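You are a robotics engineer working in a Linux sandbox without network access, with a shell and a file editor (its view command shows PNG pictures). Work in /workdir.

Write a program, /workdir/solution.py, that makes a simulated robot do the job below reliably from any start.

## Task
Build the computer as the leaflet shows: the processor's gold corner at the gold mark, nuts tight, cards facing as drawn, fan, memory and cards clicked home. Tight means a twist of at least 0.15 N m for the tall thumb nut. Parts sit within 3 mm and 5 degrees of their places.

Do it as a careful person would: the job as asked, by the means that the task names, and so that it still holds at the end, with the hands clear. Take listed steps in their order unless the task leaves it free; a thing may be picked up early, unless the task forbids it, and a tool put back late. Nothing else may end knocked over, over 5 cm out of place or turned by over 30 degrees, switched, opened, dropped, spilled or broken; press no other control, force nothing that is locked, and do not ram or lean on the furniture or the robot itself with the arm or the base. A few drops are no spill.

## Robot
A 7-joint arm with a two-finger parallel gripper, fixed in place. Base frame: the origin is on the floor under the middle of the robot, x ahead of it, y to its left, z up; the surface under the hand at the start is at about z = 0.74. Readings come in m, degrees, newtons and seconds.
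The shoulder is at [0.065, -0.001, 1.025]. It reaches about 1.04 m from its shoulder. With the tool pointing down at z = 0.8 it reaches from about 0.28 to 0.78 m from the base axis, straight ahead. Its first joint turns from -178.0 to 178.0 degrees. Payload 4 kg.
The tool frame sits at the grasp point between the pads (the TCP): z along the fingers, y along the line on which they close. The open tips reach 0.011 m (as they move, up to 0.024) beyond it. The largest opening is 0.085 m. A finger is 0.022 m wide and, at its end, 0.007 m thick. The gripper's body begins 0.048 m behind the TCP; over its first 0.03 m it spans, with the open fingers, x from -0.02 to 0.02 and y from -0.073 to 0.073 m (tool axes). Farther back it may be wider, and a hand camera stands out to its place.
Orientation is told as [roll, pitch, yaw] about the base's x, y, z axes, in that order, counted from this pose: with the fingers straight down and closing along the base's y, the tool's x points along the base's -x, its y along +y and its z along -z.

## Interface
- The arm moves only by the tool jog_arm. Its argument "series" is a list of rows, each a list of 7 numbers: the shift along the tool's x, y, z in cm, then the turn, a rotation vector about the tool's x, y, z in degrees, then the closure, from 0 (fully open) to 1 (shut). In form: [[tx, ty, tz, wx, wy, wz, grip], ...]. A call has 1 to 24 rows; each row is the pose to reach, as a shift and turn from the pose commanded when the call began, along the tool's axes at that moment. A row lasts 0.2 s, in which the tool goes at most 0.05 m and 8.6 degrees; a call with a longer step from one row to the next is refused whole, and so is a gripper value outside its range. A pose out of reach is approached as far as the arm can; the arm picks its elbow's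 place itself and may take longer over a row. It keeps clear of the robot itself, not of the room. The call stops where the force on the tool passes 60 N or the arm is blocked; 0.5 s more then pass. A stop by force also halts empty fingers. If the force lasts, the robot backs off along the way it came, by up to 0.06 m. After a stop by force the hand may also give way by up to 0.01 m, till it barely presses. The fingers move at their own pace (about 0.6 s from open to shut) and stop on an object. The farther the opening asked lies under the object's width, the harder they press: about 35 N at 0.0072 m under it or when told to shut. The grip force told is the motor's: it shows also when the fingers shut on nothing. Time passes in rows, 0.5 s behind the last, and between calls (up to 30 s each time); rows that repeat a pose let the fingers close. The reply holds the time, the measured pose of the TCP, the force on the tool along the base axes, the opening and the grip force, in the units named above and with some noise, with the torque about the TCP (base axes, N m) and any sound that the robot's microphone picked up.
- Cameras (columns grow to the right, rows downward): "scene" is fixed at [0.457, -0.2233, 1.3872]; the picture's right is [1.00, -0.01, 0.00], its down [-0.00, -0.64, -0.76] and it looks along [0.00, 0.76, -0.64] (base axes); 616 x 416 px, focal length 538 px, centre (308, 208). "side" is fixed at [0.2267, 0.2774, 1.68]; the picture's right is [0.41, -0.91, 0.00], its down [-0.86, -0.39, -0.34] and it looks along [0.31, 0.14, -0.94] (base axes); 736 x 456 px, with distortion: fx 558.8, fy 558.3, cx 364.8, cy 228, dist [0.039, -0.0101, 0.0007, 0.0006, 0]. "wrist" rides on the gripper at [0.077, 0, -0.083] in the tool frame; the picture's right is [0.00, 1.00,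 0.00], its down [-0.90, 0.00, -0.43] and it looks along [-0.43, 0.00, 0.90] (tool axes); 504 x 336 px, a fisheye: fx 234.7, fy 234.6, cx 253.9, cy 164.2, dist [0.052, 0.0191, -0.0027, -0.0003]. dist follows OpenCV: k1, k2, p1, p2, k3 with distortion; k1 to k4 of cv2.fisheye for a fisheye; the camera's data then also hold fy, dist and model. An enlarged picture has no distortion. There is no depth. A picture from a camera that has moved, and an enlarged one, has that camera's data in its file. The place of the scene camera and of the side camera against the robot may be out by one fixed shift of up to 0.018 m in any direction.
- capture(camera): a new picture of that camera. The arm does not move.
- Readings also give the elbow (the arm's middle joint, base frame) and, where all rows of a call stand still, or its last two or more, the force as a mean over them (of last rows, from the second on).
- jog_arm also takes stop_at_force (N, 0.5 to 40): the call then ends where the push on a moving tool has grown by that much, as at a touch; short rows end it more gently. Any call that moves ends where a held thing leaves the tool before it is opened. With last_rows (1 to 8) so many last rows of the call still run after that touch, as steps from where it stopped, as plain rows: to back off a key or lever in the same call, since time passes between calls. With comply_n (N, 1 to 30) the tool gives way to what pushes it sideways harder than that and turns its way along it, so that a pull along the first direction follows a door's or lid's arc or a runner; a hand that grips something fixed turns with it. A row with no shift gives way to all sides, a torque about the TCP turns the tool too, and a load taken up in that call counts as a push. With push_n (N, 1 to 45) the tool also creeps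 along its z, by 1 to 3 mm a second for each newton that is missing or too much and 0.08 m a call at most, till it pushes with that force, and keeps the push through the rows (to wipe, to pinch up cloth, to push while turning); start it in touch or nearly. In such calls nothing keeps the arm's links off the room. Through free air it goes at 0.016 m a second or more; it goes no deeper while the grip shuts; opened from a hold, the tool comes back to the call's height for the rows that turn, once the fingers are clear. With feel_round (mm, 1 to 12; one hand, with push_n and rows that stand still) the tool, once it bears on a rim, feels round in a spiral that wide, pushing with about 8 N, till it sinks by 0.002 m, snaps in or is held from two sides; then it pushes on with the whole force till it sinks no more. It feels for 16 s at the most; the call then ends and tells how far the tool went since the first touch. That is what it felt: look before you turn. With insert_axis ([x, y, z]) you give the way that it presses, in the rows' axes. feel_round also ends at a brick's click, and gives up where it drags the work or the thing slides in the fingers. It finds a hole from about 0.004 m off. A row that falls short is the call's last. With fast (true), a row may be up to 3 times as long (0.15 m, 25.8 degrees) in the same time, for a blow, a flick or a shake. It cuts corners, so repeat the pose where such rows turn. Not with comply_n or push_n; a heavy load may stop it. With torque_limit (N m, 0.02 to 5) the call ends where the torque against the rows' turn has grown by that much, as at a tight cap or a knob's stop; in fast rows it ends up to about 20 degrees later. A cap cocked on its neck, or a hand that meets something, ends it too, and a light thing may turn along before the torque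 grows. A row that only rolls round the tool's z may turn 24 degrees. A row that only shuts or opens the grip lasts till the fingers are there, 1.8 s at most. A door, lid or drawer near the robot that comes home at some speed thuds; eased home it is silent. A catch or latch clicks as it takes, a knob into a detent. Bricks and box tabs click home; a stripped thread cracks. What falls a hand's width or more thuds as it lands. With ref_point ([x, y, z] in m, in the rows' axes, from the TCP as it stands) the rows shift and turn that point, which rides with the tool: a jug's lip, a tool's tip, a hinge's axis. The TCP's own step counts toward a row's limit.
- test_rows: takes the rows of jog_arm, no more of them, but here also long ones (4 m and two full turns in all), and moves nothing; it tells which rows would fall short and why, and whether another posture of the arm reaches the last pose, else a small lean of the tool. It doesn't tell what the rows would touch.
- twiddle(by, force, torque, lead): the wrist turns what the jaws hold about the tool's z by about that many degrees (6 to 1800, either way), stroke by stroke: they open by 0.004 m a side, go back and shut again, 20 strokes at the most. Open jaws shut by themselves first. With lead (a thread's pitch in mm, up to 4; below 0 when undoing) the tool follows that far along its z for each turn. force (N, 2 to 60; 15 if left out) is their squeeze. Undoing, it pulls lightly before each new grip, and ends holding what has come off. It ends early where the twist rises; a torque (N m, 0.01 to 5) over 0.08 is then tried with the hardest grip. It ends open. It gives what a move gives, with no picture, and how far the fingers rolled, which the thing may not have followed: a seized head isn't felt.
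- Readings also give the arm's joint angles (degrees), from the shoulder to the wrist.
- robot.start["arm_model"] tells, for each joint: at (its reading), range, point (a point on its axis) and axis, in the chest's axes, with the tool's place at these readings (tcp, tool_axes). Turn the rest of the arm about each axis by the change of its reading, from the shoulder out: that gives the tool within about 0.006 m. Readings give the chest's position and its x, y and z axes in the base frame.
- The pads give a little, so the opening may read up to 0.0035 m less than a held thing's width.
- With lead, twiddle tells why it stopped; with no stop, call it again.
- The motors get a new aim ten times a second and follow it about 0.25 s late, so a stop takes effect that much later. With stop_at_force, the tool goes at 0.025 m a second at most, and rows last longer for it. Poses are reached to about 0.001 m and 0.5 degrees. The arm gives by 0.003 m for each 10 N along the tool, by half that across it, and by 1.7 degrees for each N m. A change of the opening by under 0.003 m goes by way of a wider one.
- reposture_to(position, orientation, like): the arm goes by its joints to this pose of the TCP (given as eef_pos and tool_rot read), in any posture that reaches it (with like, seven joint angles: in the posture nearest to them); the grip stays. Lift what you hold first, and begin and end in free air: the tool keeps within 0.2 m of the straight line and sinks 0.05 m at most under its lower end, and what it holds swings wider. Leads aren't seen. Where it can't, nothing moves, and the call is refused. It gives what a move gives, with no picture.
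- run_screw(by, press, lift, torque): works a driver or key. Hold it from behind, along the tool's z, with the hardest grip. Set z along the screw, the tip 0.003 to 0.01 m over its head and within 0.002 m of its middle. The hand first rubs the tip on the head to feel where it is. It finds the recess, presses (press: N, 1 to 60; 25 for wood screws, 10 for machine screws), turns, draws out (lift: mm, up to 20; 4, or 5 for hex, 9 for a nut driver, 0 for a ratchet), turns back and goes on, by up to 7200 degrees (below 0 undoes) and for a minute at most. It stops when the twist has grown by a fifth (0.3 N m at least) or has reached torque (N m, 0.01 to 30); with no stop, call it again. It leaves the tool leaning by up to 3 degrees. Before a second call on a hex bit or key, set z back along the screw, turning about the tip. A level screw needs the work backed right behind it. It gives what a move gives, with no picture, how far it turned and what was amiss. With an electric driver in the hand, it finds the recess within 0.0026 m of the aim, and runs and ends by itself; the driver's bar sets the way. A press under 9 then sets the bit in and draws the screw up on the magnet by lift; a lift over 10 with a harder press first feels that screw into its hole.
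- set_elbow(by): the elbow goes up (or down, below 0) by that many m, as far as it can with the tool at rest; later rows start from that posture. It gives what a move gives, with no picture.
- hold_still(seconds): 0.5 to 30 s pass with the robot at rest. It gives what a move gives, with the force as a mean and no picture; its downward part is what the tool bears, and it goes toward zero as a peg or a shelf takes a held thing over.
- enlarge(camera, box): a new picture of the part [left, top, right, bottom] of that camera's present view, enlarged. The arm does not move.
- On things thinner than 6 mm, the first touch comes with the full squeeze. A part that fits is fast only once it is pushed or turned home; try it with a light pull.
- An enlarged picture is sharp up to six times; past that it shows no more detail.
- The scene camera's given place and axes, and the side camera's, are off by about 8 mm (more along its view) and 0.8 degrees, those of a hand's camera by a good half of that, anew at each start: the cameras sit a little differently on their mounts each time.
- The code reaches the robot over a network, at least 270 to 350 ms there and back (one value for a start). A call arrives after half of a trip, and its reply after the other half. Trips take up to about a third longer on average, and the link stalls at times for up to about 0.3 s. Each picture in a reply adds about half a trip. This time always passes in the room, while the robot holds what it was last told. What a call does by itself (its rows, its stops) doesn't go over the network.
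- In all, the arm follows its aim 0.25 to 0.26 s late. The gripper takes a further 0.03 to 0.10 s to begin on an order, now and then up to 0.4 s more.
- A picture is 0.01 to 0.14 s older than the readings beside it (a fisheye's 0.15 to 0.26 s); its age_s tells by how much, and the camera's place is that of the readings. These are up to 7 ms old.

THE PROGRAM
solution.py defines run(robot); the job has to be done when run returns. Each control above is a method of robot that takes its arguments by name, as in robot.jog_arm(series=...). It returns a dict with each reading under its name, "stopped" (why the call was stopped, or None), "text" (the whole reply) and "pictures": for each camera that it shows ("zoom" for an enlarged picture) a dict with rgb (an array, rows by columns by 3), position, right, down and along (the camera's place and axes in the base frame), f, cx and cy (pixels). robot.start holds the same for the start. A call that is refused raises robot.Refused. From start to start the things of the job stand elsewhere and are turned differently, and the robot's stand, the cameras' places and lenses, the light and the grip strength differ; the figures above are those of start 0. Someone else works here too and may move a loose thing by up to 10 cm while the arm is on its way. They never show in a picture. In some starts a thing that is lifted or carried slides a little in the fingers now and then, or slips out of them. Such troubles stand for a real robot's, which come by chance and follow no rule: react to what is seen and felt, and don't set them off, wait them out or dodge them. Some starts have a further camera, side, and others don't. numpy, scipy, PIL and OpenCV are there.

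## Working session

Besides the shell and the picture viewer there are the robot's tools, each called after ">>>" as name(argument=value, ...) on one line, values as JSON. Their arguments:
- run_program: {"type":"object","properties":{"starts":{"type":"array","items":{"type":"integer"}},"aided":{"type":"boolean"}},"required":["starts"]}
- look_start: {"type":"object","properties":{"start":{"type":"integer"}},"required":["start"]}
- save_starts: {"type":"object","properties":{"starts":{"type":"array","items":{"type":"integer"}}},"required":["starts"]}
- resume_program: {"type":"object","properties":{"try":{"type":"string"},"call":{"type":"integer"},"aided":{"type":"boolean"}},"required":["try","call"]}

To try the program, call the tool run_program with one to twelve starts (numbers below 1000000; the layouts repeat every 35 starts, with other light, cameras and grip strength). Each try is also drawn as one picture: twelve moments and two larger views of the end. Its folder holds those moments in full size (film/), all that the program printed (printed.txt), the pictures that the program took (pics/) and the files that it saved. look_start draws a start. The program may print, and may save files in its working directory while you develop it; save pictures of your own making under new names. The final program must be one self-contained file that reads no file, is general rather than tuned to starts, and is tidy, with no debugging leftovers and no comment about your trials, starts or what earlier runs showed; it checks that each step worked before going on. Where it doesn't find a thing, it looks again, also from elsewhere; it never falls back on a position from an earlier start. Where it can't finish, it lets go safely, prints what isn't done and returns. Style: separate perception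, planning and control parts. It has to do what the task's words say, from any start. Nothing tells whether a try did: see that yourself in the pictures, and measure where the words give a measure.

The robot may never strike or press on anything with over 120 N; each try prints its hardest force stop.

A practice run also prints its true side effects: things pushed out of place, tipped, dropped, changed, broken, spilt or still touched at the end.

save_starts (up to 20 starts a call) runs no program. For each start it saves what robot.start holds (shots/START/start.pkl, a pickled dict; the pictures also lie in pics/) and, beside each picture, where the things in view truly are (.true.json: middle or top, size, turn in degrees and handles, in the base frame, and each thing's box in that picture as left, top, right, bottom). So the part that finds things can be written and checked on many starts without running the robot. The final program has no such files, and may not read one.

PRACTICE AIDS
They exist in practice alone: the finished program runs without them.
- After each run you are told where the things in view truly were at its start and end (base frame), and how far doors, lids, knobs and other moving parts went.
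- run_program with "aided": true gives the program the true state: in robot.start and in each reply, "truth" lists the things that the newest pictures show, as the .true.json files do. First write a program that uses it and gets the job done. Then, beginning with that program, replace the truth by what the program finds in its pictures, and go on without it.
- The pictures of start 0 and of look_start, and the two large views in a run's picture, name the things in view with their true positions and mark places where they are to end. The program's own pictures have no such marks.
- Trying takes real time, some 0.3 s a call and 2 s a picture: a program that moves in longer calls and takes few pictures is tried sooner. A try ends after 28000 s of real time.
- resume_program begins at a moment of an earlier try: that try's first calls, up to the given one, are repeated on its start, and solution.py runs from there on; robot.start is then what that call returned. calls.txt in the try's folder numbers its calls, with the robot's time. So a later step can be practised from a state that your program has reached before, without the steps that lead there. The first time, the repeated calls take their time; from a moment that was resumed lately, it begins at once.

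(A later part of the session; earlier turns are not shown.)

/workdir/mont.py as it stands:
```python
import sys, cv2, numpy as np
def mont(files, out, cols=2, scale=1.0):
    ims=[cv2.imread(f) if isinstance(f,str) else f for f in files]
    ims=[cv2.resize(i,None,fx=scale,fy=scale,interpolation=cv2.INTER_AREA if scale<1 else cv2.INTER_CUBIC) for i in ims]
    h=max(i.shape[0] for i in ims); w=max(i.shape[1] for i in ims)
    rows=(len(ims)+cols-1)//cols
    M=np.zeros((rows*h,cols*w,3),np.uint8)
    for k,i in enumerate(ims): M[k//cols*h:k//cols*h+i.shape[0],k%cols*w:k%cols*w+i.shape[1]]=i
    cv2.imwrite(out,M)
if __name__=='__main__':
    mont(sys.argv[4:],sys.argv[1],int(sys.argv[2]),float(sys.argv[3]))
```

```bash
cd /workdir && cat src/g_job.py; cat dev/hooks.py dev/sh.py dev/t15.py build.py
```

```text
from d2_parts import *
from e2_grips import *
from f_arm import *
#>>

CLEAR = 95.  # nothing on the mat stands this high
TWIST, PITCH = .25, .8
# For each kind: the height over its seat from which it is eased in, the height below which
# it has caught its socket, studs or slot, and the push that clicks it home.
SEATING = {PROCESSOR: (8, 1.7, 0), SINK: (15, 4, 0), NUT: (13, 6.6, 0), FAN: (10, 2, 28), MEMORY: (11, 2, 33),
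           **{kind: (11, 2, 28) for kind in (BLUE, RED, PURPLE, YELLOW)}}


class Scout:
    """Takes the hand's camera round the bench and keeps the bench up to date."""

    def __init__(self, robot, arm):
        self.robot, self.arm, self.eye = robot, arm, Eye(robot, arm)
        self.bench = Bench(arm.reach, None)

    @property
    def level(self):
        return self.bench.board[2, 3]

    def view(self, target, radius, distance, roll, slant=0., aside=0., but=None):
        tool = viewpoint(self.arm.reach, self.eye.mount, target, distance, roll, self.level + CLEAR - 10, slant, aside)
        self.arm.move(tool, opening=WIDEST)
        return self.look(target, radius, but)

    def look(self, target, radius, but=None):
        return self.eye.look(target, radius, [part for part in self.bench.parts if part.seated and part is not but])

    def wide_views(self, places):
        return [self.view(apply(self.bench.board, [x, y, 10]), 165, 340, 0, -8) for x, y in places]

    def close_views(self, part):
        rolls = (-45, 45) if self.arm.joints[6] < 0 else (45, -45)
        return [self.view(part.middle, part.shape.radius + 18, 180, roll, but=part) for roll in rolls]

    def find_board(self):
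        """Spots the board from afar, then measures it and the camera's mounting from close by."""
        bench, table = self.bench, (0, 0, 750)
        pictures = [self.robot.capture(camera='scene')['pictures']['scene']]
        _, bench.board = spot_board(View(pictures[0]), table, 750, range(-180, 180, 4), 4)
        self.arm.straighten()
        views = [self.view(apply(bench.board, [0, 0, SLOT_TOP]), 170, 300, 130)]
        _, bench.board = spot_board(views[0], bench.board[:3, 3], 70, yaw_of(bench.board) + np.arange(-8, 9, 2), 3)
        views += [self.view(apply(bench.board, [0, 0, SLOT_TOP]), 125, *stand) for stand in (
            (230, 100, 10, 100), (190, 60, -25, 0), (230, 0, 10, -100),
            (150, -40, 0, 0), (230, -85, -20, 100), (190, -125, 15, -60))]
        bench.board, self.eye.correction = calibrate(views, bench.board)
        return inv(bench.board) @ gold_corner(views, bench.board @ raised(SOCKET, BOARD_TOP), 25, 31)

    def track_board(self, view):
        """Follows the small shifts that pushing gives the board."""
        bench = self.bench
        board, _, support = adjust([view], BOARD, bench.board, (1, 1, 0, 0, 0, .05), reaches=(8, 5, 3, 2))
        note('board', gap(bench.board, board)[[0, 1, 5]], support)  #dev
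        if support > .6:
            for part in bench.parts:
                if part.seated:
                    part.pose = board @ inv(bench.board) @ part.pose
            bench.board = board

    def survey(self, wanted):
        """Looks over the whole mat and around it for the parts that are still loose."""
        bench = self.bench
        views = self.wide_views([(-270, 70), (-270, -120), (0, -150), (220, -120), (220, 60), (0, 0)])
        bench.parts = [part for part in bench.parts if part.seated]
        for kind in (MEMORY, RED, BLUE, YELLOW, PURPLE, FAN, PROCESSOR, SINK, NUT):
            if wanted.count(kind):
                bench.parts += [part for part in self.sight(views, kind, wanted.count(kind)) if part.merit > SURE]
        note('survey', [(p.kind.name[:3], *apply(inv(bench.board), p.middle).round().astype(int).tolist(), round(p.merit, 2)) for p in bench.parts if not p.seated])  #dev

    def sight(self, views, kind, count):
        """Parts of this kind in the views that the bench doesn't know of, standing or fallen, best first."""
        bench = self.bench
        found = find_parts(views, kind, bench.board, count, bench.parts)
        sure = [part for part in found if part.merit > SURE]
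        if len(sure) < count:
            found += find_parts(views, kind, bench.board, count - len(sure), bench.parts + sure, fallen=True)
        return sorted(found, key=lambda part: -part.merit)

    def measure(self, part):
        """Measures a loose part from close by. Returns whether it is there."""
        kind, board, views = part.kind, self.bench.board, self.close_views(part)
        floors = floors_at(board, kind, part.middle)
        seen = recognise(views, kind, part.middle, floors, 16, 2)
        if seen.merit < .7:
            seen = max(seen, recognise(views, kind, part.middle, floors, 16, 2, fallen=True), key=lambda p: p.merit)
        note('measure', kind.name, seen.merit, seen.middle - part.middle, tilt_of(seen.pose))  #dev
        if seen.merit < (.62 if tilt_of(seen.pose) < 45 else .45):
            return False
        part.pose, part.shape, part.merit = seen.pose, seen.shape, seen.merit
        if tilt_of(part.pose) < 45:
            if kind is PROCESSOR:
                part.pose = gold_corner(views, part.pose, 11, 17)
            elif kind is SINK:
                part.pose = along_fins(views, part.pose)
            elif kind.symmetry == 180 and abs(wrap(yaw_of(inv(board) @ part.pose) - 90 * (kind is MEMORY))) > 90:
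                part.pose = part.pose @ turn('z', 180)
        return True

    def find(self, kind):
        """The nearest loose part of this kind, freshly measured. Looks again where it has gone."""
        bench = self.bench
        loose = [part for part in bench.parts if part.kind is kind and not part.seated]
        places = []
        if loose:
            part = min(loose, key=lambda part: np.linalg.norm(part.middle - self.arm.reach.shoulder))
            if self.measure(part):
                return part
            bench.parts.remove(part)
            places = [[apply(inv(bench.board), part.middle)[:2]]]
        places += [[(-270, 70), (-270, -120), (0, -150), (220, -120), (220, 60), (0, 0)],
                   [(-380, 100), (-380, -90), (-150, -20), (100, -60), (330, -90), (330, 90)]]
        for round_ in places:
            for part in self.sight(self.wide_views(round_), kind, 1)[:3]:
                if self.measure(part):
                    bench.parts.append(part)
                    return part
        raise Setback(f'the {kind.name} is nowhere to be seen')

    def offset(self, part):
        """How far a part that should be in its seat is from it, or None if it doesn't show there."""
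        seen = refine(self.close_views(part), part.kind, part.shape, part.pose, free_tilt=True)
        note('inspect', part.kind.name, gap(part.pose, seen.pose), seen.merit)  #dev
        return gap(part.pose, seen.pose) if seen.merit > .4 else None


class Hand:
    """Takes, carries and fits parts."""

    def __init__(self, arm, scout):
        self.arm, self.scout, self.bench = arm, scout, scout.bench
        self.load = None  # the transfer under way
        self.first_fit = None

    def aloft(self, tool):
        """The pose over this one at which the hand and its load clear everything."""
        bottom = lowest(tool, self.arm.opening)
        if self.load:
            bottom = min(bottom, apply(tool @ self.load.held, self.load.part.kind.shape.corners)[:, 2].min() - 6)
        return self.arm.reach.drawn_in(raised(tool, max(0., self.scout.level + CLEAR - bottom)))

    def rise(self):
        top = self.aloft(self.arm.aim)
        if top[2, 3] > self.arm.aim[2, 3] + 1:
            self.arm.move(raised(self.arm.aim, min(20, top[2, 3] - self.arm.aim[2, 3])), step=4)
            self.arm.move(top, step=25)

    def travel(self, tool, opening=None):
        """Comes down to the pose from above."""
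        self.rise()
        self.arm.move(self.aloft(tool), opening=opening, step=30 if self.load else 40)
        self.arm.move(self.arm.reach.leaned(tool), step=5, stop_at_force=8)

    def slip(self, view):
        """Where the load shows in the fingers, against where it should be, about the pads."""
        load = self.load
        pads, pose = view.tool @ shift(z=tip_depth(load.width) - 6), view.tool @ load.held
        seen, _, support = adjust([view], load.part.kind.shape, pose, (1, .1, 1, .05, 1, .05), about=pads)
        note('slip', gap(pads, seen @ inv(pose) @ pads), support)  #dev
        return inv(view.tool) @ seen

    def take(self, transfer):
        arm, part = self.arm, transfer.part
        tool = part.pose @ inv(transfer.held)
        way_up = unit(UP - tool[2, 1] * tool[:3, 1])
        top = apply(part.pose, part.shape.corners)[:, 2].max()
        self.travel(shift(*(way_up * (top + 10 - lowest(tool, transfer.width)))) @ tool, transfer.opening)
        view = self.scout.look(part.middle, part.shape.radius + 12)
        seen, _, support = adjust([view], part.shape, part.pose, (1, 1, 0, 0, 0, 1), about=shift(*part.middle))
        note('hover', gap(part.pose, seen), support, match_score([view], part.shape, seen, 2))  #dev
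        if support < .4 or apart(seen, part.pose) > 2.5:
            raise Setback(f'the {part.kind.name} has moved')
        arm.follow([tool], step=2, stop_at_force=5)
        off = gap(tool, arm.pose)
        if abs(off[:3]).max() > 2.5:
            raise Setback(f'the fingers met something over the {part.kind.name}')
        arm.grip(0)
        note('grip', off, gap(tool, arm.pose), arm.opening, arm.squeeze, arm.force)  #dev
        if abs(arm.opening - transfer.width) > 3:
            arm.grip(transfer.opening)
            raise Setback(f'the fingers did not close on the {part.kind.name}')
        transfer.held = inv(nudge(gap(tool, arm.pose) * [1, 0, 1, 0, 1, 0])) @ transfer.held
        self.load = transfer
        self.first_fit = self.slip(self.scout.look(part.middle, part.shape.radius + 12))
        self.bench.parts.remove(part)
        self.rise()

    def let_go(self, pose, seated):
        """Opens the fingers on the load, which is then at this pose."""
        load, self.load = self.load, None
        self.arm.grip(load.opening)
        load.part.pose, load.part.shape, load.part.seated = pose, load.part.kind.shape, seated
        self.bench.parts.append(load.part)
        self.rise()

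    def put_down(self):
        """Sets the load down at its goal by touch."""
        tool = self.load.goal @ inv(self.load.held)
        self.travel(raised(tool, 12))
        if not self.arm.follow([raised(tool, -4)], step=.6, stop_at_force=3):
            note('no touch')  #dev
        note('put', gap(self.load.goal, self.arm.pose @ self.load.held), self.arm.force)  #dev
        self.let_go(self.arm.pose @ self.load.held, False)

    def push(self, force, rows, **options):
        """Presses straight down."""
        self.arm.jog([self.arm.aim] * rows, push_n=force, insert_axis=(-self.arm.aim[2, :3]).tolist(), **options)

    def insert(self):
        """Eases the load into its seat and, if it clicks home, pushes it there. Returns the seat."""
        arm, load, kind = self.arm, self.load, self.load.part.kind
        hover, caught, force = SEATING[kind]
        seat = inv(self.bench.board) @ load.goal

        def tool_at(height):
            pose = raised(self.bench.board @ seat, height)
            return arm.reach.leaned(pose @ inv(load.held), apply(pose, [0, 0, -kind.height]))

        def height():
            return (arm.pose @ load.held)[2, 3] - (self.bench.board @ seat)[2, 3]

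        self.travel(tool_at(hover))
        for attempt in range(3):
            load.part.pose = arm.pose @ load.held
            view = self.scout.look(load.part.middle, kind.shape.radius + 12)
            fit = self.slip(view)
            if kind is SINK:
                load.held = fit
            self.scout.track_board(self.scout.eye.look(apply(load.goal, [0, 0, -kind.height]), 90, [
                load.part, *(part for part in self.bench.parts if part.seated)]))
            arm.move(tool_at(hover - 1.5), step=.5)
            arm.follow([tool_at(-2)], step=.5, stop_at_force=4)
            note('touch', gap(self.bench.board @ seat, arm.pose @ load.held), arm.force, arm.reply['stopped'])  #dev
            if force:
                self.push(force, 18, comply_n=2)
                note('push', gap(self.bench.board @ seat, arm.pose @ load.held), arm.force, arm.reply.get('heard'), arm.reply['stopped'])  #dev
            if height() > caught:
                self.push(force or 8, 4, feel_round=3)
                note('feel', gap(self.bench.board @ seat, arm.pose @ load.held), arm.force, arm.reply['text'])  #dev
            if height() < caught:
                return self.bench.board @ seat
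            arm.move(tool_at(hover), step=2)
        raise Setback(f'the {kind.name} does not go into its place')

    def tighten(self, seat):
        """Runs the nut that the fingers hold down its stud until it is tight."""
        arm = self.arm
        for _ in range(6):
            stopped = arm.command('twiddle', by=1080, force=15, torque=TWIST, lead=PITCH)
            note('twiddle', gap(seat, arm.pose)[:3], tilt_of(arm.pose), arm.reply['fingers rolled'], stopped)  #dev
            if stopped:
                return
            arm.move(arm.reach.leaned(arm.reach.facing(np.r_[seat[:2, 3], arm.pose[2, 3]], arm.joints[6])), step=2)
        raise Setback('the nut does not come tight')


# ----------------------------------------------------------------- the job

def card_seats(kind, colour):
    return [(kind, shift(x, y, SLOT_TOP + kind.height) @ turn('z', 90 * (width > length)) @ shift(-kind.tongue))
            for x, y, length, width in SLOTS[colour][0]]


def leaflet_steps(mark):
    """The parts in the leaflet's order, each with its seat on the board."""
    memory = sorted(card_seats(MEMORY, 'white'), key=lambda step: abs(step[1][0, 3]))
    return [(PROCESSOR, raised(mark, 26.5 - BOARD_TOP)), (SINK, raised(SOCKET, 29.5)),
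            *((NUT, raised(STUDS[k], 72.2)) for k in (0, 2, 1, 3)), (FAN, raised(SOCKET, 68.5)), *memory,
            *card_seats(BLUE, 'blue'), *card_seats(RED, 'red'),
            *card_seats(PURPLE, 'purple'), *card_seats(YELLOW, 'yellow')]


def install(scout, hand, kind, seat):
    bench = scout.bench
    part = scout.find(kind)
    for _ in range(4):
        transfer = bench.to_seat(part, bench.board @ seat)
        if transfer:
            break
        spots = free_spots(scout.wide_views([(-170, -90)]), bench.board)
        transfer = bench.to_spot(part, spots)
        note('regrasp', len(spots), transfer and (180 - tilt_of(part.pose @ inv(transfer.held)), 180 - tilt_of(transfer.goal @ inv(transfer.held)), apply(inv(bench.board), transfer.goal[:3, 3])))  #dev
        if not transfer:
            raise Setback(f'there is no way to take the {kind.name}')
        hand.take(transfer)
        hand.put_down()
        part = scout.find(kind)
    else:
        raise Setback(f'the {kind.name} does not come to stand handily')
    hand.take(transfer)
    pose = hand.insert()
    if kind is NUT:
        hand.tighten(pose)
    hand.let_go(pose, True)
    scout.offset(part)


def run(robot):
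    robot = watch(robot)  #dev
    arm = Arm(robot)
    scout = Scout(robot, arm)
    hand = Hand(arm, scout)
    WATCH.update(scout=scout, hand=hand, arm=arm)  #dev
    steps = leaflet_steps(scout.find_board())
    scout.survey([kind for kind, _ in steps])
    for kind, seat in steps:
        for attempt in range(3):
            try:
                note('==', kind.name)  #dev
                install(scout, hand, kind, seat)
                break
            except Setback as setback:
                print(f'{kind.name}: {setback}')
                note('SETBACK', setback)  #dev
                if hand.load:
                    hand.let_go(arm.pose @ hand.load.held, False)
                hand.rise()
    WATCH['save']()  #dev

# ---- development hooks
import pickle as _pk, time as _tm, os as _os
WATCH = {}
_LOG = open('log.txt', 'w', buffering=1)
np.set_printoptions(precision=1, suppress=True, linewidth=250)
def _fmt(x):
    if isinstance(x, (float, np.floating)): return f'{x:.2f}'
    if isinstance(x, str): return x.replace('\n', '; ')[:330]
    return str(x)
def note(*a):
    print(f"[{WATCH.get('n', 0)} {WATCH.get('t', 0):.0f}s]", *map(_fmt, a), file=_LOG)
def watch(robot):
    _os.makedirs('shots', exist_ok=True)
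    class W:
        start = robot.start
        def __getattr__(s, k):
            def call(**kw):
                r = getattr(robot, k)(**kw); WATCH['n'] = WATCH.get('n', 0) + 1; WATCH['t'] = r.get('time_s', WATCH.get('t', 0))
                if r.get('heard'): note('  heard', r['heard'])
                if r.get('stopped') and 'as much as was asked' not in r['stopped']: note('  stopped', k, r['stopped'])
                if k == 'enlarge' and 'scout' in WATCH:
                    h, sc = WATCH['hand'], WATCH['scout']; L = h.load
                    _pk.dump(dict(pic=r['pictures']['zoom'], HE=sc.eye.correction, mount=sc.eye.mount, opening=WATCH['arm'].opening, board=sc.bench.board, truth=r.get('truth'),
                                  load=L and (L.part.kind.name, L.held, L.width), parts=[(p.kind.name, p.pose, p.seated, p.shape is not p.kind.shape) for p in sc.bench.parts]), open(f"shots/{WATCH['n']}.pkl", 'wb'))
                    if L and r.get('truth'):
                        T = WATCH['arm'].pose; m = apply(T @ L.held, L.part.kind.shape.middle)
                        t = min(r['truth'], key=lambda t: np.linalg.norm(1000 * np.array(t['centre']) - m))
                        note('  truth', t['name'][:6], T[:3, :3].T @ (1000 * np.array(t['centre']) - m), 'tilt', t['tilt'])
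                return r
            return call
    WATCH['save'] = lambda: print('time', WATCH['t'], 'calls', WATCH['n'], 'cpu', round(_tm.process_time()))
    return W()
import sys,time,pickle,glob,re,os; sys.path[:0]=['/workdir','/workdir/src','/workdir/dev']
from g_job import *
import g_job,lay
from mont import mont
np.set_printoptions(precision=2,suppress=True,linewidth=200)
KINDS={k.name:k for k in PINCHES}
def shot(run,n):
    S=pickle.load(open(f'/workdir/runs/{run}/shots/{n}.pkl','rb')); v=View(S['pic']); v.pose=v.told@S['HE']; v.tool=v.told@inv(S['mount']); v.screens=[(v.tool,hand_solids(S['opening']))]; v.S=S; v.n=n; return v
def ids(run): return sorted(int(os.path.basename(f)[:-4]) for f in glob.glob(f'/workdir/runs/{run}/shots/*.pkl'))
def draw(v,shape=None,T=None,sc=1.,col=(0,255,255),im=None):
    if im is None: im=cv2.resize(v.rgb[...,::-1],None,fx=sc,fy=sc,interpolation=cv2.INTER_CUBIC)
    if shape is not None:
      for u in v.edges(shape,T)[1]:
        u=(u+.5)*sc-.5; cv2.circle(im,(int(u[0]*16),int(u[1]*16)),10,col,-1,cv2.LINE_AA,4)
    return im
from sh import *
for run in ('019_start4','019_start1'):
    I=ids(run); V=[shot(run,n) for n in I[:7]]; L=shot(run,I[7]); B=L.S['board']; print(run,gap(np.eye(4),B),gap(np.eye(4),L.S['HE']))
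    for v in V:
        v.pose=v.told@L.S['HE']; T,_,s=adjust([v],BOARD,B,(3,3,3,1,1,1),reaches=(6,4,3,2)); print(v.n,gap(B,T),round(s,2),round(adjust([v],BOARD,B,(0,)*6,reaches=(2,))[2],2),round(180-tilt_of(v.tool)),v.S['pic'].get('age_s'))
    if run.endswith('4'): mont([draw(v,BOARD,B) for v in V[:6]],'/workdir/v/a.png',3,1)
import glob,sys
dev='dev' in sys.argv; out=''
for f in sorted(glob.glob('/workdir/src/*.py')):
    s=open(f).read(); out+=('\n' if out else '')+s.split('#>>\n')[-1]
if dev: out+=open('/workdir/dev/hooks.py').read()
else: out=''.join(l for l in out.splitlines(True) if not l.rstrip().endswith('#dev'))
open('/workdir/solution.py','w').write(out); compile(out,'solution.py','exec'); print(len(out.splitlines()),'lines')
```

```bash
cd /workdir/dev && python t15.py; cd ..; ls runs; cat runs/019_start18/log.txt | cut -c1-200 | head -150
```

```text
019_start4 [449.29 442.57 753.17  -0.    -0.   -45.62] [ 0.8   4.23 -9.54  0.11 -0.19  0.96]
4 [ 0.45  0.19 -0.69 -0.13  0.13  0.06] 0.93 0.89 0 0.173
6 [ 0.43 -1.26  2.51 -1.18  0.79  0.53] 0.74 0.61 10 0.167
8 [ 0.24 -0.14 -0.44  0.44 -0.02  0.15] 0.99 0.92 25 0.17
10 [-0.18  0.21 -1.22  0.06  0.    0.07] 0.97 0.8 10 0.182
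12 [-0.12 -0.68 -0.65 -0.11 -0.12  0.1 ] 0.96 0.79 0 0.181
14 [-0.6  -0.27 -0.28 -0.13 -0.18  0.18] 1.0 0.83 20 0.17
16 [-0.15 -0.   -0.63 -0.23 -0.96  0.17] 0.86 0.79 15 0.163
019_start1 [484.07 335.94 750.98   0.     0.   -45.  ] [ 2.84 -7.15 -0.93  0.49  0.29 -0.48]
4 [-0.05 -0.08 -0.29  0.14 -0.03 -0.02] 0.9 0.89 0 0.188
6 [ 0.02  0.15 -0.17  0.11  0.01 -0.02] 0.99 0.99 10 0.197
8 [ 0.02 -0.01 -0.06 -0.03  0.08  0.  ] 1.0 1.0 25 0.176
10 [-0.02  0.01 -0.03 -0.16 -0.02  0.02] 1.0 1.0 10 0.195
12 [-0.04 -0.01  0.1  -0.15  0.08  0.01] 1.0 1.0 0 0.199
14 [0.15 0.21 0.26 0.06 0.03 0.03] 1.0 1.0 20 0.19
16 [-0.01  0.02 -0.08  0.29  0.1  -0.01] 0.94 0.94 15 0.171
003_start0
004_start0
005_start0
006_start0
007_start0
008_start0
009_start0
010_start0
011_start0
012_start0
013_start0
014_start0
015_start0
016_start0
017_start10
017_start11
017_start26
017_start3
018_start36
018_start40
018_start42
018_start51
018_start58
018_start59
018_start64
018_start68
019_start1
019_start12
019_start18
019_start4
[28 48s] survey [('mem', 256, 63, 13, 0.81), ('mem', 145, 65, 19, 0.77), ('mem', 219, 65, 18, 0.77), ('mem', 182, 65, 19, 0.72), ('red', 196, -29, 32, 0.82), ('blu', 220, -151, 24, 0.74), ('yel', 187,
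[28 48s] == processor
[32 60s] measure processor 0.95 [0.2 0.3 0.4] 0.00
[37 69s] hover [ 0.   0.2 -0.  -0.   0.  -0. ] 0.93 [0.8]
[39 74s] grip [-0.6  0.8  0.3 -0.1 -0.2 -0.2] [-0.2  0.6 -0.  -0.1 -0.1  0.2] 37.70 30.10 [ 0.  -0.2  0. ]
[40 74s]   truth proces [ 0.   0.1 -0.1] tilt 2
[40 74s] slip [-0.1 -0.2 -0.6 -0.   0.6  0. ] 0.62
[45 86s]   truth proces [-0.4 -0.4  0.7] tilt 2
[45 86s] slip [ 0.5  0.  -1.6 -0.   1.4  0. ] 0.70
[46 86s]   truth proces [-0.4 -0.4  0.7] tilt 2
[46 86s] board [-0.1  0.4 -0. ] 1.00
[48 93s] touch [-0.8 -0.6  0.5 -0.1  0.2  0. ] [ 0.1  1.7 -0.7] stopped in row 18: the force on the tool changed by as much as was asked; the commanded pose now lies on the row's line, as far along as
[55 106s] inspect processor [-0.6  0.3  2.9 -0.4 -2.5  0.1] 0.97
[55 106s] == heat sink
[59 114s] measure heat sink 0.72 [-0.6 -0.1 -0.1] 7.21
[64 122s] hover [ 0.4 -0.3 -0.  -0.   0.  -0.1] 0.87 [0.8]
[66 129s] grip [-0.2  0.4  0.2 -0.  -0.1 -0.1] [-0.8  0.8 -0.3 -0.  -0.1 -0.1] 54.80 29.50 [-0.7 -0.1  0.2]
[67 129s]   truth heat s [-0.2  0.4 -2.2] tilt 7
[67 129s] slip [-0.6 -0.2 -0.  -0.  -0.   0. ] 0.80
[72 141s]   truth heat s [ 0.6 -0.1 -2.3] tilt 0
[72 141s] slip [-0.4 -0.2 -0.3 -0.   0.   0. ] 0.84
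[73 141s]   truth heat s [ 1.   0.2 -2.1] tilt 0
[73 141s] board [-0.2 -0.3  0. ] 0.87
[76 152s] touch [-0.4 -0.1  0.1 -0.1  0.1 -0.1] [ 0.1 -0.1  2. ] stopped in row 7: the force on the tool changed by as much as was asked; the commanded pose now lies on the row's line, as far along as
[83 164s] inspect heat sink [ 0.3  0.3  0.2  0.1 -0.  -0.2] 0.75
[83 164s] == thumb nut
[87 171s] measure thumb nut 0.87 [-0.2  0.6 -0.9] 0.00
[90 177s] hover [-0.2 -0.1  0.   0.  -0.   0. ] 0.81 [0.9]
[92 182s] grip [ 0.4 -1.   0.1  0.  -0.1  0.3] [ 0.5 -1.1 -0.3  0.1 -0.1  0.3] 21.60 29.70 [0.  0.2 0.1]
[93 182s]   truth tall t [ 0.7  0.4 -1.7] tilt 1
[93 182s] slip [-0.9 -0.1  0.1 -0.   0.1  0. ] 0.57
[98 192s]   truth tall t [ 0.3  0.6 -1.7] tilt 1
[98 192s] slip [-0.7  0.  -0.2 -0.   0.1  0. ] 0.57
[99 192s]   truth tall t [ 0.3  0.6 -1.7] tilt 1
[99 192s] board [ 0.1  0.  -0. ] 0.98
[101 199s] touch [ 0.3 -0.7  6.1 -0.1  0.1  0. ] [ 0.2 -0.2  0.5] stopped in row 15: the force on the tool changed by as much as was asked; the commanded pose now lies on the row's line, as far along 
[102 259s] twiddle [-0.5  0.1 19.2] 179.39 910.00 None
[104 330s] twiddle [-0.8  0.1 18. ] 179.08 930.00 None
[106 393s]   stopped twiddle the twist at the wrist rose to the torque asked for
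[106 393s] twiddle [-0.4 -0.  17.7] 178.98 582.00 the twist at the wrist rose to the torque asked for
[113 403s] inspect thumb nut [ 0.  -0.2 -1.   0.2 -0.   0. ] 0.87
[113 403s] == thumb nut
[117 411s] measure thumb nut 0.86 [-0.2  0.5 -0.4] 0.00
[120 417s] hover [-0.1 -0.6  0.   0.  -0.   0. ] 0.76 [0.9]
[122 421s] grip [-1.1  0.   0.3 -0.2  0.2  0. ] [ 0.4  0.7 -0.6  0.1  0.3  0.1] 21.80 29.80 [0.4 0.1 1. ]
[123 421s]   truth tall t [ 0.4 -0.9 -1.8] tilt 2
[123 421s] slip [-0.7 -0.1 -0.   0.  -0.1  0. ] 0.53
[128 433s]   truth tall t [ 0.4 -0.8 -1.8] tilt 2
[128 433s] slip [-0.6 -0.1 -0.2  0.   0.5  0. ] 0.52
[129 433s]   truth tall t [ 0.4 -0.8 -1.8] tilt 2
[129 433s] board [0.1 0.1 0. ] 0.98
[131 440s] touch [ 0.2 -0.5  3.7  0.4  0.   0.1] [-0.9  1.  -0.5] stopped in row 15: the force on the tool changed by as much as was asked; the commanded pose now lies on the row's line, as far along 
[132 500s] twiddle [-0.2 -0.3 17. ] 179.24 910.00 None
[134 572s] twiddle [-0.4 -0.3 14. ] 179.10 920.00 None
[136 621s]   stopped twiddle the twist at the wrist rose to the torque asked for
[136 621s] twiddle [ 0.  -0.3 13.8] 179.43 392.00 the twist at the wrist rose to the torque asked for
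[143 632s] inspect thumb nut [ 0.5 -0.4 -1.3  0.7 -0.1 -0. ] 0.87
[143 632s] == thumb nut
[147 639s] measure thumb nut 0.92 [-0.7  1.3  1.3] 0.00
[150 646s] hover [ 0.1 -0.7  0.   0.   0.   0.1] 0.69 [0.9]
[152 651s] grip [ 0.2  0.6 -0.3 -0.1 -0.2 -0. ] [ 0.4  0.7 -0.8 -0.1 -0.1 -0. ] 22.00 29.40 [-0.1 -0.2  0. ]
[153 651s]   truth tall t [ 0.  -0.8 -2.5] tilt 1
[153 651s] slip [-0.9 -0.1 -0.6  0.  -0.1 -0. ] 0.61
[158 662s]   truth tall t [ 0.2  0.3 -2.6] tilt 2
[158 662s] slip [-0.6 -0.1 -1.   0.  -0.1 -0. ] 0.45
[159 662s]   truth tall t [ 0.9 -0.4 -2.6] tilt 2
[159 662s] board [ 0.4 -0.1 -0. ] 0.99
[161 670s] touch [-0.2 -0.5  2.7 -0.1 -0.1 -0. ] [ 0.1  0.5 -0.6] stopped in row 19: the force on the tool changed by as much as was asked; the commanded pose now lies on the row's line, as far along 
[162 731s] twiddle [ 0.2  0.5 16.8] 178.94 920.00 None
[164 803s] twiddle [ 0.  -1.  15.3] 178.96 930.00 None
[166 851s]   stopped twiddle the twist at the wrist rose to the torque asked for
[166 851s] twiddle [ 0.   0.4 15.6] 179.08 402.00 the twist at the wrist rose to the torque asked for
[173 862s] inspect thumb nut [ 0.4 -0.2 -1.2 -0.1 -1.  -0. ] 0.85
[173 862s] == thumb nut
[177 870s] measure thumb nut 0.70 [-0.4  0.8  1.6] 0.00
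[180 875s] hover [-0.7 -0.2  0.   0.  -0.   0. ] 0.72 [0.9]
[182 880s] grip [ 0.5  0.1 -0.3  0.1 -0.1 -0.1] [ 0.5  0.4 -0.4  0.1 -0.1 -0.1] 21.90 30.00 [ 0.2 -0.1  0.1]
[183 880s]   truth tall t [ 0.6  0.  -2.2] tilt 1
[183 880s] slip [-0.7 -0.1 -0.2  0.  -0.1  0. ] 0.47
[188 891s]   truth tall t [ 0.4 -0.3 -1.9] tilt 1
[188 891s] slip [-0.6 -0.1 -0.4  0.  -0.3  0. ] 0.55
[189 891s]   truth tall t [ 0.4 -0.3 -1.9] tilt 1
[189 891s] board [ 0.5  0.3 -0. ] 0.94
[191 900s] touch [-0.4 -0.5  3.3  0.  -0.   0.3] [-0.6  1.1  0.5] stopped in row 23: the force on the tool changed by as much as was asked; the commanded pose now lies on the row's line, as far along 
[192 960s] twiddle [ 0.3 -0.  15.5] 179.40 900.00 None
[194 1031s] twiddle [-0.1 -0.1 13.9] 179.55 920.00 None
[196 1080s]   stopped twiddle the twist at the wrist rose to the torque asked for
[196 1080s] twiddle [-0.2  0.2 12.7] 179.50 392.00 the twist at the wrist rose to the torque asked for
[203 1091s] inspect thumb nut [ 0.  -0.3 -0.7 -0.1 -0.2  0. ] 0.84
[203 1091s] == fan
[207 1099s] measure fan 0.91 [0.1 0.5 0.9] 0.00
[212 1109s] hover [-0.3 -0.2 -0.   0.  -0.  -0.1] 0.73 [0.9]
[214 1114s] grip [ 0.   0.4  1.   0.2 -0.3  0. ] [ 0.1  0.6  0.4  0.1 -0.3  0. ] 50.00 29.30 [-0.   0.1  0.1]
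[215 1114s]   truth orange [ 0.1  0.  -1.5] tilt 0
[215 1114s] slip [-1.1 -0.3  0.2  0.   0.9 -0. ] 0.75
[220 1124s]   truth orange [ 0.4 -0.3 -1.4] tilt 0
[220 1124s] slip [-1.3 -0.2  0.6  0.  -0.5 -0. ] 0.69
[221 1124s]   truth orange [ 0.4 -0.3 -1.4] tilt 0
[221 1124s] board [ 0.1 -0.  -0.1] 0.89
[223 1132s] touch [-0.  -0.1  0.  -0.1  0.  -0.2] [-0.4  1.   2. ] None
[224 1137s]   heard snap
[224 1137s] push [-0.2  0.1 -1.2 -0.  -0.3 -0.3] [-1.9 -1.4 25.5] snap None
[231 1149s] inspect fan [ 0.1 -0.1 -0.8 -0.8 -0.2 -0.2] 0.92
[231 1149s] == memory module
[235 1156s] measure memory module 0.92 [ 0.1 -0.2 -1. ] 0.00
[238 1162s] hover [-0.1  0.1  0.   0.   0.   0. ] 0.85 [0.8]
[240 1168s] grip [-0.  -0.2 -0.1  0.   0.1 -0.4] [ 0.1 -0.2 -0.4  0.1  0.1 -0.3] 6.00 28.00 [-0.6  0.7  0.3]
[241 1168s]   truth memory [0.7 0.  1.4] tilt 0
[241 1168s] slip [-0.5 -0.2 -0.  -0.   0.3 -0. ] 0.96
[246 1179s]   truth memory [-0.2  0.6  2.1] tilt 0
[246 1179s] slip [-0.5 -0.2 -0.3 -0.   0.2 -0. ] 0.97
[247 1179s]   truth memory [-0.2  0.6  2.1] tilt 0
[247 1179s] board [-0.   0.1 -0. ] 1.00
[249 1186s] touch [ 0.2  0.   3.7  0.3  0.1 -0. ] [-0.4  0.5  1.4] stopped in row 18: the force on the tool changed by as much as was asked; the commanded pose now lies on the row's line, as far along
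[250 1191s]   heard snap
[250 1191s] push [ 0.5  0.2 -1.9  0.3 -0.9 -0. ] [-1.6 -2.4 28.2] snap None
[257 1203s] inspect memory module [ 0.2 -0.1 -0.8  0.1  0.1 -0.1] 0.90
[257 1203s] == memory module
[261 1211s] measure memory module 0.91 [0.5 0.1 0.3] 0.00
[264 1217s] hover [-0.1  0.3 -0.  -0.  -0.   0. ] 0.86 [0.9]
[266 1222s] grip [-0.3  0.7  0.5  0.1 -0.2 -0.1] [-0.2  0.1  0.5  0.2 -0.2 -0.1] 5.80 28.80 [-0.5  0.4  0. ]
[267 1222s]   truth memory [-0.3  0.1  2.2] tilt 1
[267 1222s] slip [-0.4 -0.1  0.6  0.  -0.  -0. ] 0.64
[272 1233s]   truth memory [ 0.7 -0.3  2.3] tilt 0
[272 1233s] slip [-0.  -0.2 -0.2  0.  -0.1 -0. ] 0.94
[273 1233s]   truth memory [ 0.7 -0.3  2.3] tilt 0
[273 1233s] board [-0.1  0.2 -0. ] 0.99
[275 1240s] touch [ 0.9  0.4  3.8  0.1 -0.  -0.3] [ 0.2 -0.4  1. ] stopped in row 15: the force on the tool changed by as much as was asked; the commanded pose now lies on the row's line, as far along
[276 1244s]   heard snap
[276 1244s] push [-0.2  0.5 -1.7 -0.3 -0.7 -0.3] [-2.1 -2.4 28.5] snap None
[283 1256s] inspect memory module [-0.1  0.  -0.9 -0.4 -0.  -0.3] 0.95
[283 1256s] == memory module
[287 1264s] measure memory module 0.89 [-0.1  0.6 -0.7] 0.00
[290 1270s] hover [-0.1 -0.3  0.  -0.   0.  -0. ] 0.83 [0.9]
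[292 1275s] grip [-0.2 -0.6 -0.2 -0.1 -0.1  0. ] [-0.  -0.5 -0.2 -0.1 -0.1  0. ] 5.90 28.80 [0.1 0.2 0.1]
[293 1275s]   truth memory [0.6 0.2 0.8] tilt 1
[293 1275s] slip [-0.7 -0.2 -0.1 -0.   0.3 -0. ] 0.76
[298 1288s]   truth memory [0.6 0.1 1. ] tilt 0
[298 1288s] slip [-0.3 -0.3 -0.5 -0.   0.4 -0. ] 0.89
[299 1288s]   truth memory [0.6 0.1 1. ] tilt 0
[299 1288s] board [ 0.1 -0.3 -0. ] 0.83
[301 1293s] touch [ 0.1  0.1  5.4  0.1 -0.  -0.3] [-1.7  1.4  0.2] stopped in row 11: the force on the tool changed by as much as was asked; the commanded pose now lies on the row's line, as far along
[302 1298s]   heard snap
[302 1298s] push [ 0.2  0.1 -2.8  0.3 -1.  -0.4] [-1.9 -2.1 27.4] snap None
[309 1310s] inspect memory module [ 0.6 -0.  -0.4  0.   0.1 -0.5] 0.95
[309 1310s] == memory module
[313 1318s] measure memory module 0.80 [1.2 1.7 5.5] 0.00
[318 1328s] hover [-0.6 -0.3  0.   0.   0.  -0.1] 0.94 [0.9]
[320 1333s] grip [ 0.3 -0.  -0.3 -0.1 -0.   0. ] [ 0.4 -0.2 -0.6 -0.1 -0.   0. ] 6.30 28.40 [-0.1 -0.2  0.3]
[321 1333s]   truth memory [-0.4  0.2  1.4] tilt 1
```

```bash
cd /workdir; sed -n '150,260p' runs/019_start18/log.txt | cut -c1-220; echo; grep -n -i -B6 -A8 "left the tool" runs/019_start4/log.txt | cut -c1-220
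```

```text
[321 1333s]   truth memory [-0.4  0.2  1.4] tilt 1
[321 1333s] slip [-0.5 -0.1  0.1  0.   0.1 -0. ] 0.74
[326 1344s]   truth memory [0.4 0.3 2.2] tilt 0
[326 1344s] slip [-0.1 -0.2 -0.6  0.   0.2 -0. ] 0.99
[327 1344s]   truth memory [0.4 0.3 1.2] tilt 0
[327 1344s] board [ 0.3  0.3 -0. ] 0.83
[329 1351s] touch [ 0.7  0.7  3.8  0.1 -0.1  0.2] [0.6 1.3 0.6] stopped in row 17: the force on the tool changed by as much as was asked; the commanded pose now lies on the row's line, as far along as the tool got
[330 1356s]   heard snap
[330 1356s] push [-0.1  0.6 -2.6  0.  -0.7  0.2] [-1.9 -1.7 28.1] snap None
[337 1369s] inspect memory module [ 0.3 -0.3 -0.2  1.2 -0.   0.2] 0.95
[337 1369s] == blue flash drive
[341 1376s] measure blue flash drive 0.84 [0.5 0.7 0.8] 0.00
[344 1382s] hover [-0.1  0.1  0.   0.   0.   0.1] 0.94 [0.8]
[346 1387s] grip [ 0.8  0.3  0.1 -0.1 -0.   0.2] [ 1.   0.  -0.3  0.   0.   0.2] 8.10 30.20 [ 0.1  0.3 -0.1]
[347 1387s]   truth blue f [-0.2 -0.5  2. ] tilt 0
[347 1387s] slip [-0.8 -0.1 -0.4  0.   0.3 -0. ] 0.43
[352 1398s]   truth blue f [-0.4 -0.3  2.4] tilt 0
[352 1398s] slip [-0.7 -0.1 -0.2  0.   0.  -0. ] 0.43
[353 1398s]   truth blue f [-0.4 -0.3  2.4] tilt 0
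[353 1398s] board [ 0.1 -0.2 -0. ] 0.94
[355 1406s] touch [-1.  -0.2  3.8  0.   0.  -0.1] [-0.3 -0.3  0.3] stopped in row 16: the force on the tool changed by as much as was asked; the commanded pose now lies on the row's line, as far along as the tool got
[356 1410s]   heard snap
[356 1410s] push [-0.8  0.2 -1.4  0.2  0.2  0.4] [-1.1 -2.  24.7] snap None
[363 1422s] inspect blue flash drive [-0.8 -1.5 -0.8  2.1 -0.1  0.4] 0.86
[363 1422s] == red graphics card
[367 1430s] measure red graphics card 0.94 [ 0.1  0.3 -0.4] 0.00
[370 1438s] hover [ 0.1  0.2 -0.  -0.  -0.   0.1] 0.95 [0.9]
[372 1444s] grip [-0.3 -0.5  0.7  0.2 -0.  -0. ] [-0.4 -0.4  0.4  0.2 -0.  -0. ] 12.20 29.60 [ 0.  -0.1 -0.2]
[373 1444s]   truth red gr [1.  0.2 2. ] tilt 0
[373 1444s] slip [ 0.5 -0.1  0.2 -0.  -0.8 -0. ] 0.91
[376 1449s]   stopped jog_arm stopped in row 1: the held thing left the tool; the commanded pose is now the measured one
[376 1449s] SETBACK the arm stopped on its way (stopped in row 1: the held thing left the tool; the commanded pose is now the measured one)
[377 1450s] == red graphics card
[381 1458s] measure red graphics card 0.35 [ -17.6  -13.7 -114.5] 85.57
[387 1472s] measure red graphics card 0.94 [ 1.2 -9.6 -6.8] 90.26
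[389 1478s] regrasp 44 None
[389 1478s] SETBACK there is no way to take the red graphics card
[389 1478s] == red graphics card
[393 1487s] measure red graphics card 0.96 [0.1 0.1 0.1] 89.96
[395 1493s] regrasp 45 None
[395 1493s] SETBACK there is no way to take the red graphics card
[395 1493s] == purple radio card
[399 1502s] measure purple radio card 0.85 [0.3 0.5 0.3] 0.00
[402 1510s] hover [ 0.3 -0.2 -0.  -0.   0.  -0. ] 0.94 [0.7]
[404 1515s] grip [-0.5  0.3 -0.4 -0.   0.1  0.1] [-0.5 -0.  -0.7  0.1  0.1  0.2] 5.70 28.30 [-0.   0.3  0.1]
[405 1515s]   truth purple [-0.8 -0.   2.3] tilt 1
[405 1515s] slip [-0.4 -0.4  0.  -0.  -0.1 -0. ] 0.82
[410 1526s]   truth purple [-0.2 -0.4  2.8] tilt 0
[410 1526s] slip [-0.8 -0.2  0.6  0.  -0.3 -0. ] 0.84
[411 1526s]   truth purple [-0.2 -0.4  2.8] tilt 0
[411 1526s] board [-0.1  0.1  0. ] 1.00
[413 1532s] touch [-0.1 -0.3  4.6  0.1  0.   0. ] [0.3 0.1 0.4] stopped in row 14: the force on the tool changed by as much as was asked; the commanded pose now lies on the row's line, as far along as the tool got
[414 1537s]   heard snap
[414 1537s] push [-0.  -0.4 -0.7  0.3  0.1  0.1] [-1.6 -1.5 24.9] snap None
[421 1550s] inspect purple radio card [ 0.4 -0.  -2.6 -1.2  0.8 -0. ] 0.63
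[421 1550s] == yellow sound card
[425 1556s] measure yellow sound card 0.80 [-0.2  0.3 -0.4] 0.00
[428 1565s] hover [ 0.6  0.1  0.  -0.  -0.  -0. ] 0.86 [0.8]
[430 1570s] grip [ 0.9 -0.3 -0.9  0.1 -0.1 -0.4] [-0.   0.5 -1.  -0.  -0.1 -0.3] 5.40 28.30 [-0.1  0.1  0.1]
[431 1570s]   truth yellow [ 0.2 -0.5  1.7] tilt 1
[431 1570s] slip [-0.4 -0.1  0.2 -0.   0.9 -0. ] 0.59
[436 1582s]   truth yellow [0.  0.7 1.6] tilt 0
[436 1582s] slip [-0.  -0.4 -0.6  0.   0.7 -0. ] 0.74
[437 1582s]   truth yellow [0.  0.7 1.6] tilt 0
[437 1582s] board [-0.9  0.  -0. ] 0.96
[439 1589s] touch [-0.4  0.1  3.7 -0.1 -0.   0.2] [1.1 0.  0.4] stopped in row 17: the force on the tool changed by as much as was asked; the commanded pose now lies on the row's line, as far along as the tool got
[440 1593s]   heard snap
[440 1593s] push [-0.2  0.1 -1.2  0.1  0.   0.3] [-0.7 -2.1 24.2] snap None
[447 1606s] inspect yellow sound card [ 0.3 -0.7 -0.7  1.   0.4  0.3] 0.91

194-[484 1672s] == red graphics card
195-[488 1679s] measure red graphics card 0.93 [ 0.2 -0.8  0.4] 0.00
196-[491 1684s] hover [-0.8  0.6 -0.  -0.  -0.  -0. ] 0.97 [0.9]
197-[493 1689s] grip [-0.2 -0.2  0.9 -0.1 -0.1 -0.1] [-0.1 -0.2  0.6 -0.1 -0.1 -0.1] 12.50 22.80 [-0.2 -0.2  0.4]
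198-[494 1689s]   truth red gr [-0.9  0.4  4.7] tilt 1
199-[494 1689s] slip [-1.3 -0.1  0.3 -0.  -0.8  0. ] 0.47
200:[498 1698s]   stopped jog_arm stopped in row 1: the held thing left the tool; the commanded pose is now the measured one
201:[498 1698s] SETBACK the arm stopped on its way (stopped in row 1: the held thing left the tool; the commanded pose is now the measured one)
202-[499 1699s] == red graphics card
203-[503 1706s] measure red graphics card 0.12 [-14.4 -10.4 -90.6] 85.43
204-[509 1722s] measure red graphics card 0.71 [ 3.2  1.3 -1. ] 93.03
205-[511 1728s] regrasp 37 None
206-[511 1728s] SETBACK there is no way to take the red graphics card
207-[511 1728s] == red graphics card
208-[515 1736s] measure red graphics card 0.70 [-0.1 -0.1  0.5] 92.84
209-[517 1741s] regrasp 37 None
--
211-[517 1741s] == purple radio card
212-[521 1749s] measure purple radio card 0.77 [0.3 0.1 0.6] 0.00
213-[524 1757s] hover [-0.2  0.6 -0.  -0.  -0.  -0.2] 0.81 [0.8]
214-[526 1763s] grip [ 0.2 -0.4 -0.4 -0.2  0.2  0.4] [ 0.2 -0.4 -0.5 -0.2  0.2  0.3] 5.60 21.10 [-0.1  0.3  0.1]
215-[527 1763s]   truth purple [-0.6  0.2  4.7] tilt 2
216-[527 1763s] slip [-0.8  0.2 -0.1 -0.  -0.1  0. ] 0.43
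217:[529 1766s]   stopped jog_arm stopped in row 1: the held thing left the tool; the commanded pose is now the measured one
218:[529 1766s] SETBACK the arm stopped on its way (stopped in row 1: the held thing left the tool; the commanded pose is now the measured one)
219-[532 1772s] == purple radio card
220-[536 1778s] measure purple radio card 0.58 [  2.2  -5.7 -39.5] 86.64
221-[538 1783s] regrasp 37 None
222-[538 1783s] SETBACK there is no way to take the purple radio card
223-[538 1783s] == purple radio card
224-[542 1792s] measure purple radio card 0.52 [-0.7 -0.8  0.1] 84.92
225-[544 1796s] regrasp 37 None
226-[544 1796s] SETBACK there is no way to take the purple radio card
```

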